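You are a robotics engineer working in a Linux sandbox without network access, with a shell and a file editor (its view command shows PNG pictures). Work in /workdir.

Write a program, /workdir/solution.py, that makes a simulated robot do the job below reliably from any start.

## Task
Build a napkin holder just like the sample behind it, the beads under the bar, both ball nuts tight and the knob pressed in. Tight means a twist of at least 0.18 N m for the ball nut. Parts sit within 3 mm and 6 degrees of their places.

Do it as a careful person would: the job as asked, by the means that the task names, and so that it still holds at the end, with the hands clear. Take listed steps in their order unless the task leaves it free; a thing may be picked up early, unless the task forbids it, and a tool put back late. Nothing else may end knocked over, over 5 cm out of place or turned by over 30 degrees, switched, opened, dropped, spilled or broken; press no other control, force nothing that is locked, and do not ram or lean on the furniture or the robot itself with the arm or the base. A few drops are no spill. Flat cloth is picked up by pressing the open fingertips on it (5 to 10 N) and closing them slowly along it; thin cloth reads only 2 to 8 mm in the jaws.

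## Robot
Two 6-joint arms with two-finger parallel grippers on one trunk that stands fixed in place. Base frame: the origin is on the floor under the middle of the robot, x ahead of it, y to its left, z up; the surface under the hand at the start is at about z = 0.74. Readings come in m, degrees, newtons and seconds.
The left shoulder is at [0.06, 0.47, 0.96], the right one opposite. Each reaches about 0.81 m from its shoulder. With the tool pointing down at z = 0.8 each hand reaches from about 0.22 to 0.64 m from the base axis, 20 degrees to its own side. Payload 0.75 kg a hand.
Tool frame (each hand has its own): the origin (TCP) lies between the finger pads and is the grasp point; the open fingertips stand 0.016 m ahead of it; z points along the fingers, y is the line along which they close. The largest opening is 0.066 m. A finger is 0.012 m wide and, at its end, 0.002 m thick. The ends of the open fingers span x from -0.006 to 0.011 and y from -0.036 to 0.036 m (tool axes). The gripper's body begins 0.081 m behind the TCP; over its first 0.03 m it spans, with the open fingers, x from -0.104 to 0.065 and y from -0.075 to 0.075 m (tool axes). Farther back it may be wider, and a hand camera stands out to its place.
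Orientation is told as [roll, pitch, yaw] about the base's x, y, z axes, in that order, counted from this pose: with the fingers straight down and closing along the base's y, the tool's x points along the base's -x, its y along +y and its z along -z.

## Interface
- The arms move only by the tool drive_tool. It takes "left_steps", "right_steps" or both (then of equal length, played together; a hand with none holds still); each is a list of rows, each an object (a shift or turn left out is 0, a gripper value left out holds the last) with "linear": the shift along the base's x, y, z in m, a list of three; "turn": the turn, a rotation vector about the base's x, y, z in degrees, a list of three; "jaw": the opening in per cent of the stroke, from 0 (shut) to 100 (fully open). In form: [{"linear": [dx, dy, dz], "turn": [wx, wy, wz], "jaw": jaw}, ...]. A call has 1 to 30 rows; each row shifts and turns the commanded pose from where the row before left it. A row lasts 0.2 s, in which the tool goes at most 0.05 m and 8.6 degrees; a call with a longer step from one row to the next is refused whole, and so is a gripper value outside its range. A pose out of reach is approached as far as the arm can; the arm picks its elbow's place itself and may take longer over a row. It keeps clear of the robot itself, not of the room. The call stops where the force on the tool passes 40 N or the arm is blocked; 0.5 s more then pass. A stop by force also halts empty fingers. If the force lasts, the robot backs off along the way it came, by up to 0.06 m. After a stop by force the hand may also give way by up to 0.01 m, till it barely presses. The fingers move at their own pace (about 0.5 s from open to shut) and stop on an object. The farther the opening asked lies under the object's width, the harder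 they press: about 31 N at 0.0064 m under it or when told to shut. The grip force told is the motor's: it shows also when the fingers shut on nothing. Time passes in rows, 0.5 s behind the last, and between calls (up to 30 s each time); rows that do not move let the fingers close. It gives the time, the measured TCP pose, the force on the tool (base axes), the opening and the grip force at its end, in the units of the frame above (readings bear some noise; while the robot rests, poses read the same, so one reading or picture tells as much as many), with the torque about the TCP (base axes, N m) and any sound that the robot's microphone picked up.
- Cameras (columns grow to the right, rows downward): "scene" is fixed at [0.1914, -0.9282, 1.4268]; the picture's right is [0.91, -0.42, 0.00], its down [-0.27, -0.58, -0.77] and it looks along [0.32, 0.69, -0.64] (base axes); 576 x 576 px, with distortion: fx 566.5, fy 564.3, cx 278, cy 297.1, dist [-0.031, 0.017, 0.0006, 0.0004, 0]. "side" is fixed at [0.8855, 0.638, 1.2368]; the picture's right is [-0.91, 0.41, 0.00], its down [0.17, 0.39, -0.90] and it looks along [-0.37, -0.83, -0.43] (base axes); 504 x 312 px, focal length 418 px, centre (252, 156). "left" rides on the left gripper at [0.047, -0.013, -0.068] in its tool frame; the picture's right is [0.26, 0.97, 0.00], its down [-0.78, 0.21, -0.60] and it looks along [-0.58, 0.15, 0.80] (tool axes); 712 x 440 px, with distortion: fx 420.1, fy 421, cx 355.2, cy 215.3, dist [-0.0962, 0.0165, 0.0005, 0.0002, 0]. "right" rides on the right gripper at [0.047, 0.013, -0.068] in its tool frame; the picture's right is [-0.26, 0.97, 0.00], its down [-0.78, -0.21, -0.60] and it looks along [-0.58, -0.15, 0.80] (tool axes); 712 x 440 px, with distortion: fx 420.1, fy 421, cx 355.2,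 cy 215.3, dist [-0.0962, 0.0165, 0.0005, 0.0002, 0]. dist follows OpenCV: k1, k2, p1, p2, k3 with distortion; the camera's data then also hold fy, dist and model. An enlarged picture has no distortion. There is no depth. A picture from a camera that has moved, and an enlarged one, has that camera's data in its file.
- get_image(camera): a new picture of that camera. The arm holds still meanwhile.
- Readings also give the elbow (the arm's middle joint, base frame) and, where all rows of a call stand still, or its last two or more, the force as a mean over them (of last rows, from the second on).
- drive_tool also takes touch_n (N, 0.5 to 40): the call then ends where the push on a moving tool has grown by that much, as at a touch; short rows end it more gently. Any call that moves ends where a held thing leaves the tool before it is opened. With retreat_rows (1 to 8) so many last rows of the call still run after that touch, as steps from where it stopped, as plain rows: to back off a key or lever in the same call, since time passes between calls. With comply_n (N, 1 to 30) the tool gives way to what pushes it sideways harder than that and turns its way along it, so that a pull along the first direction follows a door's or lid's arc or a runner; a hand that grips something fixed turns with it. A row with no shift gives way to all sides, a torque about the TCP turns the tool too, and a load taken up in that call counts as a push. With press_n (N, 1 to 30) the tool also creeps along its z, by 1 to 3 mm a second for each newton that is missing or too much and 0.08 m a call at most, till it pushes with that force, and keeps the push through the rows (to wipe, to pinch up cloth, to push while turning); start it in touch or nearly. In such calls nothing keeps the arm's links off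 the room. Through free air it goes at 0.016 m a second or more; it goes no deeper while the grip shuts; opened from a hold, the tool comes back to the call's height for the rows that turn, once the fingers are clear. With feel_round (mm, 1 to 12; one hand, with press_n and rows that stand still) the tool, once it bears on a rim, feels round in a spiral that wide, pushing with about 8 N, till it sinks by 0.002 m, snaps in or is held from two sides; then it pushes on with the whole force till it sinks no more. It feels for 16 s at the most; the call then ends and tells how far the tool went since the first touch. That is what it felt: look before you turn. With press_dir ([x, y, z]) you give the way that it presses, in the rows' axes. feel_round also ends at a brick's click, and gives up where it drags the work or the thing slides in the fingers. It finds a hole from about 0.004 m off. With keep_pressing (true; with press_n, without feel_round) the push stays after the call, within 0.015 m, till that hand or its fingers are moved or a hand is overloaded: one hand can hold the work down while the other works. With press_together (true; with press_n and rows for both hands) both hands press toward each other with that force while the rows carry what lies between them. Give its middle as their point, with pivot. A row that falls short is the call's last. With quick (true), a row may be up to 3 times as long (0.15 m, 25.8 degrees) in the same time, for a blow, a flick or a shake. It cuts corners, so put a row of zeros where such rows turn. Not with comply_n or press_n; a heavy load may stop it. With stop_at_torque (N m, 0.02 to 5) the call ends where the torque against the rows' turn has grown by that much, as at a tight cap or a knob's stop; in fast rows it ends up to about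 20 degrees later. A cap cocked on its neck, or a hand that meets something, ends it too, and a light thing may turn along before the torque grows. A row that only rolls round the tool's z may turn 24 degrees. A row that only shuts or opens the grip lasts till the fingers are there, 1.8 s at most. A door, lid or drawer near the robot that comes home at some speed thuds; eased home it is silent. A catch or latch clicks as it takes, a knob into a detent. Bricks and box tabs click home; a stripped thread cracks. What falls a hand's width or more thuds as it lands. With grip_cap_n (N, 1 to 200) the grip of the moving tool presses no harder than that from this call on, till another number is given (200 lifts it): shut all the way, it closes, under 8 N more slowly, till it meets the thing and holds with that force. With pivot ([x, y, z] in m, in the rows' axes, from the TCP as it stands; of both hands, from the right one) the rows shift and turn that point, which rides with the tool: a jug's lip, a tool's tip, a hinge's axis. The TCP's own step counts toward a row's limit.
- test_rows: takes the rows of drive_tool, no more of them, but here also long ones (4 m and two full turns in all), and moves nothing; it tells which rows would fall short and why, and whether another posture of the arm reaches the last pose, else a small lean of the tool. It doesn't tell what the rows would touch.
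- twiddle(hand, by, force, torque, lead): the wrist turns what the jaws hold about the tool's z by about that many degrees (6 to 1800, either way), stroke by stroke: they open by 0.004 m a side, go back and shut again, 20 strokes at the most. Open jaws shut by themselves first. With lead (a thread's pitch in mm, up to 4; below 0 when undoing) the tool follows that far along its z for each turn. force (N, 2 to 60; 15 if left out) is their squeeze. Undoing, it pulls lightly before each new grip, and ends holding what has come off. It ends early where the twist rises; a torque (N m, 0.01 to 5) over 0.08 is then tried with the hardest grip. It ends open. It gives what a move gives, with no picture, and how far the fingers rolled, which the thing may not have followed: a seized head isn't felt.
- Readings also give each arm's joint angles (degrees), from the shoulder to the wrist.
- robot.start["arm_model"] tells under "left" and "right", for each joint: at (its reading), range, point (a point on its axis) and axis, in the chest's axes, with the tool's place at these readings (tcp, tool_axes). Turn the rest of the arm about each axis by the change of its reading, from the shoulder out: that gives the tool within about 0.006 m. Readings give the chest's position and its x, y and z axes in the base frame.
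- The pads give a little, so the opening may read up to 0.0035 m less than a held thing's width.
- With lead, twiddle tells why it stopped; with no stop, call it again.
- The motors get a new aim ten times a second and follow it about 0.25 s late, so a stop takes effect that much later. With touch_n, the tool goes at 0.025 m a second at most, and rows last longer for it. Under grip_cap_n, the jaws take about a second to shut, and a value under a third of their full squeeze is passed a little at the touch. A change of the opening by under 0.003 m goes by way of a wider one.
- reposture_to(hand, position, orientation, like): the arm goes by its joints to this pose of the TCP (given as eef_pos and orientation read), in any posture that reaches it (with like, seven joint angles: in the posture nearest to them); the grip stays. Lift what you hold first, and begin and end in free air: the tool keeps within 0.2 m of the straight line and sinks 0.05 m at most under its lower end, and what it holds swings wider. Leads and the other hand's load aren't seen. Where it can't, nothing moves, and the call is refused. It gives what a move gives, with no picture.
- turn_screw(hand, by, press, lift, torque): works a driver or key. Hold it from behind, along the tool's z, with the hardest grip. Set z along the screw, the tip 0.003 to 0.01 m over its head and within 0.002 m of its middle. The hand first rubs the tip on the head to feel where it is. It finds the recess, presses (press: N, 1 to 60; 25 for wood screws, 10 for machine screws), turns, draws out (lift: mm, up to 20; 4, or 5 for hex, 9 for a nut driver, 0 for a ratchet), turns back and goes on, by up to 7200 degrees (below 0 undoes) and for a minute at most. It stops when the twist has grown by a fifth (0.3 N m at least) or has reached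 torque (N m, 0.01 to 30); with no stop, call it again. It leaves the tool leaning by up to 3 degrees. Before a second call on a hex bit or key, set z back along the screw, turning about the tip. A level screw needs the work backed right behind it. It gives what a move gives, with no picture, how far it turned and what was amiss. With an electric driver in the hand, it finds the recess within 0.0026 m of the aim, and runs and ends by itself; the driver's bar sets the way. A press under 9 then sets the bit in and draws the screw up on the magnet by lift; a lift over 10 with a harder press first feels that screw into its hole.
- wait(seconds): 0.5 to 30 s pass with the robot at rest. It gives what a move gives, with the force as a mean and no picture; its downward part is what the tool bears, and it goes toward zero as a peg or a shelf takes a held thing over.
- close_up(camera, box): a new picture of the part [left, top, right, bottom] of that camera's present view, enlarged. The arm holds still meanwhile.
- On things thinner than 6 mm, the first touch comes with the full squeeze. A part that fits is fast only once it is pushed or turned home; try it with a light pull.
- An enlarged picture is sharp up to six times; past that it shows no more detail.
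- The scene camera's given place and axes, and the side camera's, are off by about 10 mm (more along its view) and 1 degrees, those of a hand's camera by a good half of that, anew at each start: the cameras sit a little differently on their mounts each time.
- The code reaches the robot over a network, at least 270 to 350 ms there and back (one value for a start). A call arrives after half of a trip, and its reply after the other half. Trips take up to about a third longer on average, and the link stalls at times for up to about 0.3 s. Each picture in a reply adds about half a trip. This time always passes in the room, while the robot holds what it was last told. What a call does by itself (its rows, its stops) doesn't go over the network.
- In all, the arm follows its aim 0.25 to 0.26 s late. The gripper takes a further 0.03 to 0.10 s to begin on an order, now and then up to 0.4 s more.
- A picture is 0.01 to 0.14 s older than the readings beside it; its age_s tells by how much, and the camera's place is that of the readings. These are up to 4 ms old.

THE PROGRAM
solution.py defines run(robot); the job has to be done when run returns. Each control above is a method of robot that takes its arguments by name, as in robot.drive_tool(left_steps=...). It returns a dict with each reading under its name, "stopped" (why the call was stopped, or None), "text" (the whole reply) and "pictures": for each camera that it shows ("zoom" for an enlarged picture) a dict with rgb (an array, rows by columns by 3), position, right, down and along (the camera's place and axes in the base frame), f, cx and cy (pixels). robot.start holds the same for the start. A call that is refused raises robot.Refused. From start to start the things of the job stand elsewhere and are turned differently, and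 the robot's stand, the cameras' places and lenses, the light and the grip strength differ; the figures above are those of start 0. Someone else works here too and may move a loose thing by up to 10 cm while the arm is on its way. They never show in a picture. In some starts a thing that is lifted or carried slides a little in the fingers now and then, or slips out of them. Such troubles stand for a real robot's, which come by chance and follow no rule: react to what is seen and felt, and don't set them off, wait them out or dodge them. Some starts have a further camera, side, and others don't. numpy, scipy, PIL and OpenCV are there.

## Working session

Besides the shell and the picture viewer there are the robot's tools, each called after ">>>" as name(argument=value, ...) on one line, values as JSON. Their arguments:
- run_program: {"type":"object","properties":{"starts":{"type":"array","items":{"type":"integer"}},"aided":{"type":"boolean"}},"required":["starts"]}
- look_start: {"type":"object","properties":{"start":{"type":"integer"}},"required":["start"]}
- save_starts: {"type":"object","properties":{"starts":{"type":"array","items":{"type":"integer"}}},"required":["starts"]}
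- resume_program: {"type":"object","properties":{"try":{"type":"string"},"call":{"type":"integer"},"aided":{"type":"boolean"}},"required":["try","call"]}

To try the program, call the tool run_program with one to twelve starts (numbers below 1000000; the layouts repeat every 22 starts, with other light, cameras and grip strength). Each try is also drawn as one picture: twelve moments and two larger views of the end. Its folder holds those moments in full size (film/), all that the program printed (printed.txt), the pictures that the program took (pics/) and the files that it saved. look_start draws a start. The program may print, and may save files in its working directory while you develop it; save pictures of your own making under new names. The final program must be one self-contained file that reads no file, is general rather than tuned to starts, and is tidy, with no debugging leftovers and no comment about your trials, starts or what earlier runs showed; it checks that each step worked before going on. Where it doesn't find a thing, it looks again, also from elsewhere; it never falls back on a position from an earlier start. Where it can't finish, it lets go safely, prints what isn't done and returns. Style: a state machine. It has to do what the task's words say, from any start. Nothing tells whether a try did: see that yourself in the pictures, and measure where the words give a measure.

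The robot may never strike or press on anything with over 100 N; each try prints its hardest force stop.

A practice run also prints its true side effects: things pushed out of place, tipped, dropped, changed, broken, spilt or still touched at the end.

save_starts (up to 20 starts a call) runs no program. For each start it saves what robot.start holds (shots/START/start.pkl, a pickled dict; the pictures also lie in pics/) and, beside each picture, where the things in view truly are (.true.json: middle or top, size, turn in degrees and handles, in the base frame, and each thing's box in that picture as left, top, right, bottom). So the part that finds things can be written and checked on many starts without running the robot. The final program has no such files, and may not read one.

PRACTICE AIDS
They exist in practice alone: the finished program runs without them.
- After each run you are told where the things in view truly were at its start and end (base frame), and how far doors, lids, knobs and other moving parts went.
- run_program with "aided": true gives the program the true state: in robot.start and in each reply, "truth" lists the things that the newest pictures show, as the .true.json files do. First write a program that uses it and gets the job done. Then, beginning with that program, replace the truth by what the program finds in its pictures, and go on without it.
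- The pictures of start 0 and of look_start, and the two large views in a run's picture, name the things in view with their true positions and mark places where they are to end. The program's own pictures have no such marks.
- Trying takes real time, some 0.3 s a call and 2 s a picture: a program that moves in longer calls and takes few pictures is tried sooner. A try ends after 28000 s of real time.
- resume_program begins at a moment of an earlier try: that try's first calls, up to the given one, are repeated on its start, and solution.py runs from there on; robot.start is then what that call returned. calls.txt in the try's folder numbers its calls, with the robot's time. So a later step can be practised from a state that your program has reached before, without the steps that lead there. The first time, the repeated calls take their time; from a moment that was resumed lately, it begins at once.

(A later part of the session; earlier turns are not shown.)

```bash
cd /workdir; cat src/l_job.py
```

```text
# ---------------------------------------------------------------- the job

PATIENCE = 9        # how many troubles in a row are borne before the job is given up
STAMINA = 150       # how many states may pass without a further part being in place
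PULLS = 14          # how often the base is drawn or its way cleared, at the most


class Job:
    """The state machine: each state is a method that returns the next one."""

    def __init__(self, robot):
        self.robot, self.belief = robot, Belief()
        self.arms = [Arm(robot, self.belief, hand) for hand in ("left", "right")]
        self.world = World(self.belief)
        self.eyes = Eyes(robot, self.belief, self.world)
        self.planner = Planner(self.world, self.arms)
        self.hands = Hands(self.world, self.eyes, self.planner)
        self.move = self.seat = self.arm = None
        self.troubles = self.idle = self.progress = self.pulls = 0
        self.awkward, self.doubtful = [], []

    def run(self, state):
        while state:
            self.idle += 1
            state = self.leave if self.idle > STAMINA else state
            try:
                note_state(self, state)  #dbg
                state = state()
            except (Trouble, self.robot.Refused) as trouble:
                print(trouble)
                log("TROUBLE", trouble)  #dbg
                self.troubles += 1
                state = None if state == self.leave else self.recover if self.troubles < PATIENCE else self.leave

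    # getting one's bearings

    def survey(self):
        """Take the arms out of the way and find the fixtures."""
        world, eyes = self.world, self.eyes
        for arm in self.arms:
            eyes.learn_mount(arm, None if self.troubles else self.robot.start["pictures"][arm.hand])
            self.hands.park(arm)
        views = eyes.scene_views(WORK if self.troubles else None)
        for fixture in (world.sample, world.rack, world.tray, world.base):
            eyes.align(views)
            if not eyes.find_fixture(fixture, views, eyes.scene_camera, ["scene"]):
                raise Trouble(f"the {fixture.name} was not found")
        return self.calibrate

    def calibrate(self):
        """Let each hand see the fixtures from several sides, which tells the arm's errors and their exact places."""
        world = self.world
        for arm in [arm for arm in self.arms if arm.held] or self.arms[::-1]:
            side = -math.copysign(1, arm.shoulder[1])
            own = min(world.rack, world.tray, key=lambda fixture: norm(fixture.T[:3, 3] - arm.shoulder))
            for fixture, distance, turn, slope in ((own, 0.34, 0, 15), (world.base, 0.38, 0, 25), (world.base, 0.32, 70, 20),
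                                                   (world.base, 0.32, -60, 30)):
                self.hands.view(arm, fixture.T[:3, 3], distance, turn * side, slope)
        if any(arm.held for arm in self.arms):
            return self.choose
        return self.take_stock if world.parts else self.read_sample

    def read_sample(self):
        """See in the sample which spindles are to be dark and which pale; the kit has as many of each."""
        target, seen = self.world.sample.T[:3, 3] + UP * 0.05, []
        for turn, arm in itertools.product((0, 40, -40), sorted(self.arms, key=lambda arm: norm(target - arm.shoulder))):
            view = self.hands.view(arm, target, 0.32, turn, 50)
            seen += [self.eyes.sample_woods(view)] if view else []
            if seen and np.isfinite(seen).any(0).all():
                woods = np.nanmean(seen, 0)
                dark, pale = np.sort(woods)[3:5]
                log("PATTERN", (woods > dark).astype(int), woods)  #dbg
                if pale > dark + 0.35:
                    self.world.lay_out([SPINDLES[int(wood > dark)] for wood in woods])
                    return self.take_stock
        raise Trouble("the sample's spindles cannot be made out")

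    def take_stock(self):
        """Make sure from the scene camera of where the fixtures and the loose parts are, and find those that are not there."""
        world, eyes = self.world, self.eyes
        for arm in self.arms:
            self.hands.park(arm)
        views = eyes.scene_views(WORK)
        for fixture in world.fixtures[:3]:
            before = fixture.T
            if not eyes.confirm(fixture, views) and eyes.find_fixture(fixture, views, eyes.scene_camera, ["scene"]):
                if norm(difference(fixture.T, before) * vec(1, 1, 1, 0.1, 0.1, 0.1)) > 0.005:
                    return self.calibrate
            eyes.align(views)
        eyes.find_parts(views, [part for part in world.parts if not part.arm and not part.done], 0.07)
        return self.choose

    def search(self):
        """Look with the hands' cameras for the parts that are nowhere to be seen."""
        world, eyes = self.world, self.eyes
        missing = world.missing
        places = [part.last_seen for part in missing if part.last_seen is not None]
        places += [fixture.T[:3, 3] for fixture in (world.rack, world.base, world.tray)]
        grid = [vec(x, y, TRAY_Z) for x in (0.3, 0.47, 0.64) for y in np.arange(-0.66, 0.45, 0.18)]
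        eyes.refuted.clear()
        for place in places + sorted(grid, key=lambda point: norm(point - places[0])):
            view = self.hands.view(self.hands.nearest(place), vec(*place[:2], TRAY_Z), 0.3, (0, 50, -50)[self.troubles % 3])
            if view:
                eyes.find_seated(view, missing, world.stage)
                eyes.find_parts([view], [part for part in missing if part.local is None], 0.2, around(place, 0.18))
            if not world.missing:
                return self.choose
        for part in missing:
            part.sought = True
        if world.missing:
            self.troubles += PATIENCE // 3
            raise Trouble(f"a {world.missing[0].kind.name} is nowhere to be seen")
        return self.choose

    def recover(self):
        """Get one's bearings again after a trouble. A part in hand stays over the table, and is to be taken anew."""
        world, eyes = self.world, self.eyes
        for arm in self.arms:
            arm.planned = arm.q
        if not world.parts:
            return self.survey
        fixture = self.seat.fixture if self.seat else world.base
        arm = self.hands.nearest(fixture.T[:3, 3])
        if not arm.held:
            return self.take_stock
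        for turn in (0, 45, -45):
            view = self.hands.view(arm, fixture.T[:3, 3], 0.36, turn)
            if view and fixture in view.marks:
                arm.held.failed.append((arm, arm.held.grasp))
                arm.held.grasp = Grasp(arm.held.grasp.T, min(arm.held.grasp.width, arm.width + 0.002), fitting=False)
                return self.choose
            if view and eyes.find_fixture(fixture, [view], arm.camera_function(arm.q), arm.names, around(fixture.T[:3, 3], 0.1)):
                return self.calibrate
        return self.take_stock

    # the work

    def choose(self):
        """Decide what to do next."""
        world, planner = self.world, self.planner
        done = sum(seat.done for seat in world.seats)
        if done > self.progress:
            self.progress, self.troubles, self.idle = done, 0, 0
        if not world.stage:
            return self.leave
        held = next((arm.held for arm in self.arms if arm.held), None)
        if not held and world.missing:
            return self.search
        if not held and not any(seat.part for seat in world.stage):
            if self.pulls < PULLS and planner.pulls():
                return self.shift_base
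            self.awkward = [] if done else planner.stranded()
            if self.awkward:
                return self.loosen
        for seat in sorted(world.stage, key=planner.urgency):
            self.seat, self.arm = seat, None
            if seat.part and seat.part.kind is seat.kind and not held:
                return self.screw if seat.kind is NUT and not seat.fast else self.check
            self.move = None if seat.part or held and held.kind is not seat.kind else planner.route(seat)
            if self.move:
                log("MOVE", seat.kind.name, self.move.arm.hand, "%.1f/%.1f" % (self.move.effort, self.move.cost), self.move.final,  #dbg
                    self.move.part.T[:3, 3], self.move.spot[:3, 3])  #dbg
                return self.carry if held else self.pick
        log("NO ROUTE", world.stage[0].kind.name)  #dbg
        if held:
            self.move = planner.stow(held)
            return self.carry if self.move else self.leave
        if self.pulls < PULLS and planner.pulls():
            return self.shift_base
        self.awkward = [part for part in world.parts if not part.done and part.shoves < SHOVES
                        and any(seat.kind is part.kind for seat in world.stage)]
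        return self.loosen if self.awkward else self.leave

    def loosen(self):
        """Bring a part that lies awkwardly to where it can be taken: carry it there, or else draw it out."""
        world, planner = self.world, self.planner
        part = min(self.awkward, key=lambda part: part.shoves)
        part.shoves += 1
        self.seat = None
        self.move = planner.stow(part, lambda points: world.off_base(points) > 0.035)
        log("LOOSEN", part.kind.name, part.T[:3, 3], part.T[2, :3], self.move and self.move.effort)  #dbg
        if self.move and self.move.effort < AWKWARD:
            return self.pick
        drag = None if part.seat else planner.drag(part)
        if drag:
            log("DRAG", drag.arm.hand, "%.1f/%.1f" % (drag.effort, drag.cost), drag.shift * 1e3)  #dbg
            self.hands.drag(drag)
        elif self.move:
            return self.pick
        else:
            part.shoves += 1
            view = self.hands.view(self.hands.nearest(part.T[:3, 3]), part.T[:3, 3], 0.2, (0, 60, -60)[part.shoves % 3])
            if view:
                self.hands.regard(view, part)
        return self.choose

    def shift_base(self):
        """Clear the way for the base, and draw it within reach."""
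        world = self.world
        pulls = self.planner.pulls()
        self.pulls, self.seat = self.pulls + 1, None
        outline = np.vstack([apply(T, BASE_AREA) for _, T in pulls])
        swept = cKDTree(outline[:, :2])
        log("PULLS", [int(r) for r, _ in pulls], difference(pulls[-1][1], world.base.T) * U6)  #dbg
        for part in world.things(*world.fixtures):
            points = apply(part.T, part.kind.bulk)
            if not part.seat and points[:, 2].min() < TABLE_Z + 0.012 and swept.query(points[:, :2])[0].min() < 0.012:
                self.move = self.planner.stow(part, lambda points: swept.query(points[..., :2])[0] > 0.03)
                if self.move:
                    return self.pick
        rod = pulls[0][0]
        arm = self.hands.pull(rod, [T for _, T in itertools.takewhile(lambda pull: pull[0] == rod, pulls[:5])])
        view = self.hands.view(arm, world.base.T[:3, 3], 0.3, 0, 20)
        log("base", difference(world.base.T, pulls[-1][1]) * U6)  #dbg
        if not view or world.base not in view.marks:
            raise Trouble("the base is not where it was drawn")
        return self.choose

    def pick(self):
        return self.carry if self.hands.pick(self.move) else self.choose

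    def carry(self):
        move = self.move
        self.arm, self.seat = move.arm, move.seat
        if not move.seat:
            self.hands.set_down(move.arm, move.spot)
            return self.choose
        if move.part.kind is NUT:
            self.hands.start_nut(move.arm, move.seat)
            return self.screw
        self.hands.put_in(move.arm, move.seat, move.final)
        return self.check if move.final else self.choose

    def screw(self):
        """Turn the nut, stroke by stroke, down its rod until it meets the collar."""
        seat, hands = self.seat, self.hands
        self.arm = self.arm or hands.reach_nut(seat)
        stopped = False
        for _ in range(16):
            hands.wind_back(self.arm, seat)
            if stopped and hands.height(seat.part, seat) < 0.0032:
                return self.tighten
            stopped = hands.stroke(self.arm)
        raise Trouble("the ball nut does not come down")

    def tighten(self):
        """Turn the nut on slowly until it withstands the full twist."""
        for press in (8, 8, 13, 13, 13):
            self.seat.fast = self.hands.wrench(self.arm, press)
            if self.seat.fast:
                return self.check
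            self.hands.wind_back(self.arm, self.seat)
        raise Trouble("the ball nut does not come tight")

    def check(self):
        """See that the part sits all the way down in its seat, if need be from several sides."""
        seat, part, hands = self.seat, self.seat.part, self.hands
        arm = self.arm or hands.nearest(seat.T[:3, 3])
        if self.arm:
            hands.rise(arm, 0.022)
        margin = 0.003 if seat.fast or seat.failures > 1 else 0.0016 if seat.push else 0.0022
        heights, located = [], False
        for turn in [None] * bool(self.arm) + [0, 60, -60]:
            view = self.eyes.look(arm) if turn is None else hands.view(arm, seat.T[:3, 3], 0.22, turn, 35)
            if view and seat.fixture in view.marks:
                located = True
                if self.eyes.inspect(view, seat):
                    heights.append(hands.height(part, seat))
                    log("CHECK", seat.kind.name, "%.1f" % (heights[-1] * 1e3))  #dbg
                    if -0.003 < heights[-1] < margin:
                        seat.done = part.kind is not KNOB or seat.fast or seat.failures > 1
                        return self.choose if seat.done else self.press
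                    if len(heights) > 1 and min(heights) > 0:
                        break
        if heights and max(heights) > 0:
            return self.press
        if located:
            part.lose()
        raise Trouble(f"the {seat.kind.name} is not in its place")

    def press(self):
        """Press home a part that stands too high, a long one on both its ends; if that does not help, put it in anew."""
        seat, part = self.seat, self.seat.part
        seat.failures += 1
        if seat.failures > 5 or part.kind is NUT:
            self.doubtful.append(seat)
            seat.done = True
            return self.choose
        if seat.failures == 3:
            part.move(part.T)
            return self.choose
        top = np.abs(part.T[2, :3]) @ part.kind.high
        for along in (-0.045, 0.045) if part.kind.length > 0.1 else (0.0,):
            self.arm = self.hands.poke(seat, apply(part.T, (along, 0, 0)) + UP * top)
        return self.check

    def leave(self):
        """Tell what is not done, put down what is in hand, and take the hands away."""
        undone = [seat.kind.name for seat in self.world.seats if not seat.done]
        if undone or not self.world.seats:
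            print("Not done:", ", ".join(undone) or "the whole holder")
        for seat in self.doubtful:
            print(f"Not done: a {seat.kind.name} does not seem to sit all the way down")
        for arm in self.arms:
            arm.planned = arm.q
            if arm.held:
                move = self.planner.stow(arm.held)
                self.hands.put_down(arm, move and move.spot)
        for arm in self.arms:
            self.hands.park(arm)


def run(robot):
    robot = record(robot)  #dbg
    job = Job(robot)
    job.run(dev_start(job))  #dbg
```

```bash
cd /workdir; cat src/k_hands.py
```

```text
# ---------------------------------------------------------------- handling

ROD_GRASPS = sum((pinch(14, floor, tilt, cost=floor / 40) for floor in (28, 55, 82) for tilt in (0, 12, 24, 36, 45)), [])
NUT_GRASPS = sum((pinch(25, 86, tilt) for tilt in (0, 12, 24, 36)), [])
PROBES = [np.zeros(3)] * 3 + [radius * MM * heading((k + radius) * 2.1) for radius in (1.1, 1.6, 2.2) for k in range(3)]
WOUND_BACK = 162 * DEG      # how far the last joint turns to each side in a stroke on a nut
NUT_DEPTH, NUT_JAW = 0.005, 0.037     # how far ahead of the tool's origin a nut is gripped, and the opening between strokes
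SNUG, TIGHT = 0.12, 0.21    # N m


class Hands:
    """What the arms can do: get about, look, take, put down, put in, press, screw and pull."""

    def __init__(self, world, eyes, planner):
        self.world, self.eyes, self.planner, self.arms = world, eyes, planner, planner.arms

    # getting about

    def above(self, arm, T, height, step=0.025):
        """Joint angles that rise from T by up to that height, drawn toward the shoulder as far as the arm's length asks."""
        inward, path = unit((arm.shoulder - T[:3, 3]) * vec(1, 1, 0)), []
        for z in np.linspace(0, height, math.ceil(height / step) + 1)[1:]:
            tries = (arm.joints_for(shifted(T, UP * z + inward * d), 4 * DEG) for d in np.arange(0, 0.1, 0.004))
            path += list(itertools.islice((q for q in tries if q is not None), 1))
        return path

    def headroom(self, arm, path, relief, width):
        poses = np.array([arm.tool_at(q) for q in path])
        points = list(hand_points(poses, width, 0.0))
        if arm.held:
            points.append(spread_out(poses @ arm.held.local, arm.held.kind.bulk))
        return min(relief.rooms(np.hstack(points), 19)[0].min(), clear_of_beam(poses).min() + 0.012)

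    def go(self, arm, T, jaw=None, height=0.0):
        """Go to that height over a pose: up, across at the lowest level that is clear, and down."""
        end = arm.joints_for(T, 4 * DEG)
        if end is None:
            raise Trouble(f"the {arm.hand} hand cannot get there")
        relief, width = Relief(self.world.things()), max(arm.width, jaw or 0)
        rising = [arm.planned] + self.above(arm, arm.tool_at(arm.planned), 0.2)
        sinking = ([end] + self.above(arm, T, height))[-1:]
        sinking += self.above(arm, arm.tool_at(sinking[0]), 0.2)
        ways = []
        for level in np.arange(TABLE_Z, 1.15, 0.02):
            up, down = (path[:1] + [q for q in path[1:] if arm.tool_at(q)[2, 3] < level] for path in (rising, sinking))
            if not ways or (len(up), len(down)) != (len(ways[-1][1]), len(ways[-1][2])):
                ways.append((self.headroom(arm, up[-1:] + arm.swing(up[-1], down[-1], 0.015), relief, width), up, down))
                if ways[-1][0] > 0.014:
                    break
        room, up, down = max(ways, key=lambda way: way[0])
        log("go", arm.hand, T[:3, 3], "room %.0f" % (room * 1e3), len(up), len(down))  #dbg
        if room < 0.002:
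            raise Trouble(f"the {arm.hand} hand has no clear way")
        if len(up) > 1 and jaw is not None:
            arm.drive(up[1:])
            up = up[-1:]
        arm.drive(up[1:] + up[1:][-1:] + arm.swing(up[-1], down[-1], 0.032 if arm.held else 0.044) + down[::-1], jaw)

    def park(self, arm):
        side = math.copysign(1, arm.shoulder[1])
        T = pose(arm.shoulder + vec(0.2, side * 0.1, 0.09), tool_axes(side * 1.6))
        if norm((arm.T - T)[:3, 3]) > 0.03:
            self.go(arm, T)

    def travel(self, arm, T, jaw=None, height=0.0):
        for other in self.arms:
            if other is not arm:
                self.park(other)
        self.go(arm, T, jaw, height)

    def view(self, arm, target, distance=0.3, turn=0, slope=20):
        """Look at a point from that far, turned from the arm's own direction and sloping by about so many degrees."""
        radial = math.atan2(*(target - arm.shoulder)[1::-1])
        ray = arm.mount[:3, :3] @ unit(vec(0, -0.2, 1))
        ways = np.array(list(itertools.product(range(-150, 151, 15), range(0, 51, 10), distance + vec(0, 0.04, 0.08))))
        axes = (tool_axes(radial + a * DEG, (b - 24) * DEG) for a, b, _ in ways)
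        poses = np.array([pose(target - R @ (ray * way[2] + arm.mount[:3, 3]), R) for R, way in zip(axes, ways)])
        cost = arm.strain(poses) + (((ways - (turn, slope, distance)) / (40, 15, 0.04)) ** 2).sum(1)
        cost[poses[:, 2, 3] < 0.93] = np.inf
        if not np.isfinite(cost.min()):
            return None
        self.travel(arm, poses[cost.argmin()], None if arm.held else STROKE)
        return self.eyes.look(arm)

    def nearest(self, point):
        """The arm that has something in hand, or else the one nearer to the point."""
        return min(self.arms, key=lambda arm: (not arm.held, norm(point - arm.shoulder)))

    def hover(self, arm, T, target, jaw):
        """Go to a pose over T, clear of the target, from which the camera has that in view, and look."""
        poses = np.array([shifted(T, UP * up - T[:3, 2] * back) for up in (0, 0.018, 0.036, 0.06, 0.09) for back in (0, 0.02, 0.04)])
        seen = np.array([apply(inv(P @ arm.mount), target) for P in poses])
        relief, height = Relief(self.world.things()), poses[:, 2, 3] - T[2, 3]
        low = height < max(0.034, relief.top(target, 3) + 0.012 - apply(T, TIP)[2])
        cost = (np.maximum(np.abs(np.arctan2(seen[:, 1], seen[:, 2])) / DEG - 17, 0) / 4) ** 2 + 15 * height + 9 * low
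        cost += arm.strain(poses) + crowding(relief, shifted(poses, -UP * 0.012), jaw, 0.0)
        self.travel(arm, poses[cost.argmin()] if np.isfinite(cost.min()) else shifted(T, UP * 0.04), jaw)
        return self.eyes.look(arm)

    def sight(self, arm, fixture):
        """Look, if need be from higher up, and make sure of the fixture's place and of how the held part sits."""
        way = [arm.planned]
        view = self.eyes.look(arm)
        if arm.held:
            self.eyes.check_hold(view, arm)
            if arm.width < arm.held.grasp.width - 0.0036:
                raise Trouble(f"the {arm.held.kind.name} has slid in the fingers")
        while fixture not in view.marks:
            if len(way) > 4:
                raise Trouble(f"the {fixture.name} is not where it was")
            way += (self.above(arm, arm.tool_at(way[-1]), 0.05) + way[-1:] * 2)[:2]
            arm.drive(way[-2:], rest=1)
            view = self.eyes.look(arm)
        if len(way) > 1:
            arm.drive(way[-2::-1])

    def poise(self, arm, T):
        """From nearby, come over the pose and down into it, ready to go on down."""
        q, offset = arm.joints_for(T, 6 * DEG), apply(arm.T, TIP) - apply(T, TIP)
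        if q is None:
            raise Trouble(f"the {arm.hand} hand cannot get there")
        over = arm.joints_for(shifted(T, UP * offset[2]), 6 * DEG) if offset[2] > 0.012 and norm(offset[:2]) > 0.005 else None
        path = [] if over is None else arm.swing(arm.planned, over, 0.025) + [over]
        arm.drive(path + arm.swing(arm.planned if over is None else over, q, 0.025), run_up=arm.sides(q, -UP))

    def lower(self, arm, depth, pace=0.004):
        count = max(math.ceil(abs(depth) / pace), 1)
        if arm.slide([-UP * depth / count] * count, rest=1)["stopped"]:
            raise Trouble(f"the {arm.hand} hand ran into something")

    def rise(self, arm, height):
        """Go straight up by that height, however far the command had been ahead of the tool."""
        arm.planned = arm.q
        arm.drive(self.above(arm, arm.T, height, 0.006), rest=1)

    def descend(self, arm, point, level, pace=0.005):
        """Go down till the point of the tool is at the level or is held up; tells by how much it stays above."""
        spare, depth = 0.008, apply(arm.T, point)[2] - level
        for _ in range(4):
            if depth < 0.0008 or spare < 0:
                break
            self.lower(arm, depth, pace)
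            depth = apply(arm.T, point)[2] - level
            spare -= depth
        return depth

    def come_down(self, arm, T, point, within=0.0008):
        """Go straight down into the pose from a little above it; tells by how much the tool stays short."""
        self.poise(arm, shifted(T, UP * 0.02))
        arm.settle(shifted(T, UP * 0.02), point, within)
        short = self.descend(arm, point, apply(T, point)[2])
        log("down", difference(arm.T @ pose(point), T @ pose(point)) * U6, arm.force)  #dbg
        return short

    # taking and leaving

    def regard(self, view, part, reach=0.03):
        """Make sure of a loose part's place in a view."""
        if not self.eyes.refind(view, part, reach):
            self.eyes.refuted.append((part.kind, part.T[:3, 3]))
            part.lose()
            raise Trouble(f"a {part.kind.name} is not where it was")

    def pick(self, move):
        """Take the part, or find that it lies otherwise than the move supposed."""
        arm, part, plain = move.arm, move.part, move.grasp.plain
        for _ in range(3):
            self.regard(self.hover(arm, move.taking, apply(move.taking, TIP), plain.width + 2 * move.grasp.gap + 0.001), part)
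            grasps = [grasp for grasp in part.kind.grasps if grasp.plain is plain]
            new = self.planner.takes(arm, part, Relief(self.world.things(part)), grasps, move.taking).get(plain)
            if not new or new.effort > move.effort + 2.5:
                return False
            change, gap = difference(new.taking, move.taking), move.grasp.gap
            move.taking, move.grasp = new.taking, new.grasp
            if norm(change[:3]) < 0.01 and norm(change[3:]) < 16 * DEG and gap == move.grasp.gap:
                break
        part.failed.append((arm, plain))
        if self.come_down(arm, move.taking, TIP) > 0.0025:
            raise Trouble(f"the fingers did not get down beside the {part.kind.name}")
        if abs(apply(inv(arm.T) @ move.taking, TIP)[1]) > 0.0016:
            arm.planned = arm.q
            arm.drive(arm.straight(arm.T, move.taking, 0.002) or [], rest=1)
            log("centred", difference(arm.T @ pose(TIP), move.taking @ pose(TIP)) * U6, "y %.1f" % (apply(inv(arm.T) @ move.taking, TIP)[1] * 1e3), arm.force)  #dbg
        gentle = part.seat is not None and move.grasp is not plain
        arm.play([], 0.0, **({"grip_cap_n": 5} if gentle else {}))
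        log("grip %.1f %.1f" % (arm.width * 1e3, arm.squeeze), difference(arm.T, move.taking) * U6, arm.force)  #dbg
        if not -0.0042 < arm.width - plain.width < 0.001 + 0.004 * gentle:
            arm.play([], plain.width + 2 * move.grasp.gap, grip_cap_n=200)
            raise Trouble(f"the fingers did not close on the {part.kind.name}")
        offset = apply(inv(arm.T) @ move.taking, TIP) - TIP
        part.move(arm.T @ pose(offset * vec(1, 0, 1)) @ inv(plain.T), arm=arm)
        part.grasp = plain
        self.rise(arm, 0.022)
        log("lift", difference(arm.T, move.taking) * U6, arm.force)  #dbg
        if gentle:
            arm.play([], 0.0, grip_cap_n=200)
        part.failed.pop()
        return True

    def letting_go(self, arm, spot, lift, seat=None):
        """The tool's pose that has the held part at the spot, in the handiest of the turns that are alike."""
        part = arm.held
        grasp = Grasp(inv(part.local), part.grasp.width)
        found = options(arm, spot @ part.kind.alike, [grasp], Relief(self.world.things()), lift, marks=marks_of(seat), tight=True)
        if not found:
            raise Trouble(f"the {part.kind.name} cannot be put there as it is held")
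        return found[grasp][1]

    def let_go(self, arm, T, seat=None):
        part = arm.held
        arm.relax(0.0)
        part.move(T, seat)
        arm.play([], part.grasp.width + 0.008)

    def set_down(self, arm, spot):
        part = arm.held
        self.travel(arm, self.letting_go(arm, spot, 0.022), height=0.04)
        self.eyes.check_hold(self.eyes.look(arm), arm)
        if self.come_down(arm, self.letting_go(arm, spot, 0.022), part.local[:3, 3], 0.003) > 0.004:
            raise Trouble(f"the {part.kind.name} met something on its way down")
        self.let_go(arm, Relief(self.world.things()).lay(part.kind, part.T))
        self.rise(arm, 0.02)

    def drag(self, move):
        """Draw a part along the table under the shut fingertips, or find that it lies otherwise than the move supposed."""
        arm, part, before = move.arm, move.part, move.part.T
        self.regard(self.hover(arm, move.taking, before[:3, 3], 0.0), part)
        slip, shift = (part.T - before)[:3, 3], move.shift
        if norm(slip) > 0.005 or abs(abs(part.T[2, 2]) - abs(before[2, 2])) > 0.3:
            return
        self.come_down(arm, shifted(move.taking, slip - UP * 0.0015), TIP)
        path = arm.straight(arm.T, shifted(arm.T, shift), 0.004)
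        if not path:
            raise Trouble(f"the {arm.hand} hand cannot get there")
        arm.planned, start = arm.q, arm.T
        arm.drive(path[:30], press_n=3, press_dir=[0, 0, -1])
        log("dragged", difference(arm.T, start) * U6, shift * 1e3, arm.force)  #dbg
        arm.lose_aim()
        part.move(shifted(move.spot, (slip + (arm.T - start)[:3, 3] - shift) * vec(1, 1, 0)))
        self.rise(arm, 0.03)
        self.regard(self.view(arm, part.T[:3, 3], 0.22) or self.eyes.look(arm), part, 0.02 + norm(shift))

    def put_down(self, arm, spot):
        """Get rid of the held part gently: over the spot if it can be reached, else right where the hand is."""
        if spot is not None:
            with contextlib.suppress(Trouble):
                self.travel(arm, self.letting_go(arm, spot, 0.022), height=0.04)
        part = arm.held
        if part:
            arm.slide([-UP * 0.008] * math.ceil((part.T[2, 3] - TABLE_Z) / 0.008), touch_n=4)
            self.let_go(arm, part.T)

    # putting in

    def height(self, part, seat):
        return part.T[2, 3] - seat.T[2, 3]

    def sink(self, arm, seat, entry):
        """Let the held part gently down past a height at which it has to find its way in; tells whether it did."""
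        part, borne = arm.held, 0.0
        for _ in range(5):
            over = self.height(part, seat) - entry
            if over < -0.0035 or arm.force[2] > 6 or borne > 5:
                break
            if over > 0.001:
                self.lower(arm, over + 0.0035, 0.003)
            else:
                borne += 2.5
                arm.bear(2.5, rest=1)
            log("sink", difference(part.T, shifted(seat.T, UP * entry))[:3] * 1e3, arm.force, borne)  #dbg
        return self.height(part, seat) < entry - 0.003

    def enter(self, arm, seat, placed):
        """Bring the held part over a seat and start it in; placed is the part's pose there, in the fixture's axes.

        Where it comes to bear on the rim, it is lifted and tried again, a little to one side after another."""
        part, entry, drift = arm.held, seat.entries[0], np.zeros(3)
        span, foot = part.kind.high[0] * (part.kind.length > 0.06), -placed[2, :3] * part.kind.depth

        def tool(offset=0.0):
            return shifted(seat.fixture.T @ placed, UP * (entry + 0.006) + offset) @ inv(part.local)
        self.travel(arm, tool(), height=0.016)
        self.sight(arm, seat.fixture)
        for probe in PROBES:
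            self.poise(arm, tool(probe - drift))
            self.sight(arm, seat.fixture)
            arm.settle(tool(probe - drift), apply(part.local, foot), 0.0006, span)
            if self.sink(arm, seat, entry):
                return
            drift += 0.4 * (apply(part.T, foot) - seat.T[:3, 3] - probe) * vec(1, 1, 0)
            drift *= min(1.0, 0.001 / norm(drift))
            self.rise(arm, 0.012)
        raise Trouble(f"the {part.kind.name} does not go in")

    def insert(self, arm, seat):
        """Bring the held part down into a seat, as far as it goes by itself; tells its pose there in the fixture's axes."""
        part = arm.held
        placed = inv(seat.fixture.T) @ self.letting_go(arm, seat.T, seat.entries[0] + 0.005, seat) @ part.local
        self.enter(arm, seat, placed)
        for entry in seat.entries[1:]:
            self.descend(arm, part.local[:3, 3], seat.T[2, 3] + entry + 0.004, 0.006)
            log("second", difference(part.T, shifted(seat.fixture.T @ placed, UP * entry)) * U6, arm.force)  #dbg
            swings = [] if self.sink(arm, seat, entry) else [1.2, -2.4, 3.6, -4.8, 6, -7.2, 3.6]
            while swings and self.height(part, seat) > entry - 0.003:
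                arm.send([lever(part.T[:3, 3], arm.T[:3, 3]) @ vec(0, 0, 0, 0, 0, swings.pop(0) * DEG / 4)] * 4, rest=1)
                log("wiggle", difference(part.T, shifted(seat.fixture.T @ placed, UP * entry)) * U6, arm.force)  #dbg
            if self.height(part, seat) > entry - 0.003:
                raise Trouble(f"the {part.kind.name} does not go over the spindles")
        self.descend(arm, part.local[:3, 3], seat.T[2, 3], 0.007 if seat.entries[-1] > 0.02 else 0.003)
        log("in", difference(part.T, seat.fixture.T @ placed) * U6, arm.force)  #dbg
        return placed

    def push(self, arm, seat):
        """Press down on a part as hard as its seat asks, the harder the more often it has stood too high."""
        reply = arm.bear(min(max(seat.push, 10) + 4 * seat.failures, 32) - max(arm.force[2] - 3, 0), rest=2)
        seat.fast |= "snap" in reply["text"]
        log("push", arm.T[:3, 3] * 1e3, arm.force)  #dbg

    def put_in(self, arm, seat, final):
        part = arm.held
        placed = self.insert(arm, seat)
        if final and seat.push:
            log("before", arm.T[:3, 3] * 1e3)  #dbg
            self.push(arm, seat)
        self.let_go(arm, shifted(seat.fixture.T @ placed, UP * max(self.height(part, seat), 0)), seat)

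    def poke(self, seat, point):
        """Press on a point of a seated part with the shut fingertips; tells with which arm, if any can."""
        relief = Relief(self.world.things(seat.part))
        found = [(cost + grasp.cost, arm, T) for arm in self.arms
                 for grasp, (cost, T) in options(arm, pose(point) @ UPRIGHT, POKES, relief, 0.022, marks=marks_of(seat)).items()]
        if not found:
            return None
        _, arm, T = min(found, key=lambda item: item[0])
        local = inv(seat.fixture.T) @ T
        self.travel(arm, T, 0.0, 0.035)
        self.sight(arm, seat.fixture)
        self.come_down(arm, shifted(seat.fixture.T @ local, -UP * 0.002), TIP)
        self.push(arm, seat)
        arm.relax(0.0)
        return arm

    # screwing

    def winding(self, arm, point):
        """The upright pose over a point from which the last joint has a whole stroke before it."""
        poses = np.array([pose(point, tool_axes(a * DEG)) for a in range(0, 360, 2)])
        miss = np.abs(arm.solve(poses)[:, 5] + WOUND_BACK)
        if np.isnan(miss).all():
            raise Trouble(f"the {arm.hand} hand cannot get there")
        return poses[np.nanargmin(miss)]

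    def start_nut(self, arm, seat):
        """Set the held nut on its rod and give it the first turn."""
        nut = arm.held
        R = self.winding(arm, seat.T[:3, 3] + UP * seat.entries[0])[:3, :3]
        self.enter(arm, seat, inv(seat.fixture.T) @ pose(seat.T[:3, 3], R @ nut.local[:3, :3]))
        arm.roll(WOUND_BACK - arm.q[5], 20 * DEG)
        arm.relax(0.005)
        nut.move(shifted(seat.T, UP * 0.005), seat)
        arm.play([], NUT_JAW)

    def reach_nut(self, seat):
        """Come down with open fingers about a nut that is on its rod."""
        arm = self.nearest(seat.T[:3, 3])
        self.travel(arm, self.winding(arm, seat.part.T[:3, 3] + UP * NUT_DEPTH), NUT_JAW, 0.035)
        self.wind_back(arm, seat)
        return arm

    def wind_back(self, arm, seat):
        """Turn the open fingers back for a new stroke, and see to it that the nut is well between them."""
        arm.roll(-WOUND_BACK - arm.q[5], 23.5 * DEG)
        for slack in (1.0, 1.0, 1.2, 1.5):
            if not self.eyes.follow_nut(arm, seat):
                seat.part.lose()
                raise Trouble("the ball nut is not on its rod")
            place = seat.part.T[:3, 3]
            if (np.abs(apply(inv(arm.T), place) - UP * NUT_DEPTH) < slack * mm(2, 3, 4.5)).all():
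                return
            arm.planned = arm.q
            self.come_down(arm, self.winding(arm, place + UP * NUT_DEPTH), np.zeros(3))
            arm.relax(0.001)
        raise Trouble("the fingers do not come to stand about the ball nut")

    def twist(self, arm, angle, rate, torque):
        """Turn the gripped nut by up to the angle; tells whether it withstood the torque."""
        held = abs(arm.width - 0.023) < 0.003
        stop = held and arm.roll(angle, rate, stop_at_torque=torque)["stopped"]
        log("twist", torque, bool(stop), "q6 %.0f" % (arm.q[5] / DEG), arm.moment, arm.force, "w %.1f" % (arm.width * 1e3))  #dbg
        return bool(stop) and "torque" in stop

    def stroke(self, arm):
        """Grip the nut, spin it and let it go; tells whether it came to a stop."""
        arm.play([], 0.0)
        stopped = self.twist(arm, 2 * WOUND_BACK, 20 * DEG, 0.1)
        arm.play([], NUT_JAW)
        return stopped

    def wrench(self, arm, press):
        """Grip the nut, take up the slack, and turn it hard while pressing, so that the base does not turn along."""
        arm.play([], 0.0)
        tight = self.twist(arm, 50 * DEG, 2 * DEG, SNUG)
        if tight:
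            arm.bear(press)
            arm.roll(2 * DEG, 2 * DEG)
            tight = self.twist(arm, 27 * DEG, 1.5 * DEG, TIGHT)
        arm.relax(0.0)
        arm.play([], NUT_JAW)
        return tight

    # moving the base

    def pull(self, rod, poses):
        """Draw the base along by one of its rods, so that it goes through about these poses."""
        base = self.world.base
        places = [apply(T, RODS[rod]) for T in [base.T] + poses]
        distance = self.planner.distances(np.array(places))
        arm = self.arms[distance.max(1).argmin()]
        offset = places[distance[self.arms.index(arm)].argmax()] - places[0]
        capped = any(seat.kind is NUT and seat.part and norm((seat.T[:3, 3] - places[0])[:2]) < 0.01 for seat in self.world.seats)
        grasps, thickness, jaw = (NUT_GRASPS, 0.023, NUT_JAW) if capped else (ROD_GRASPS, 0.005, 0.026)
        found = options(arm, pose(places[0]) @ UPRIGHT, grasps, Relief(self.world.things()), 0.03, tight=True)
        found = [(cost + grasp.cost + min(arm.strain(shifted(T, offset)), 9), T) for grasp, (cost, T) in found.items()]
        if not found:
            raise Trouble("the base's rod cannot be reached")
        T = min(found, key=lambda item: item[0])[1]
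        self.travel(arm, T, jaw, ROD_TOP + BASE_Z + 0.025 + 0.015 * capped - apply(T, TIP)[2])
        self.sight(arm, base)
        self.come_down(arm, shifted(T, apply(base.T, RODS[rod]) - places[0]), TIP, 0.0015)
        arm.play([], 0.0)
        if abs(arm.width - thickness) > 0.003:
            arm.play([], jaw)
            raise Trouble("the fingers did not close on the base's rod")
        start, path, goal = arm.T, [], base.T
        for a, b, after in zip(places, places[1:], poses):
            piece = arm.straight(shifted(start, a - places[0]), shifted(start, b - places[0]), 0.006)
            if piece is None:
                break
            path, goal = path + piece, after
        self.eyes.base_drawn(goal, rod)
        try:
            arm.drive(path, rest=1)
        finally:
            arm.play([], jaw)
        return arm
```

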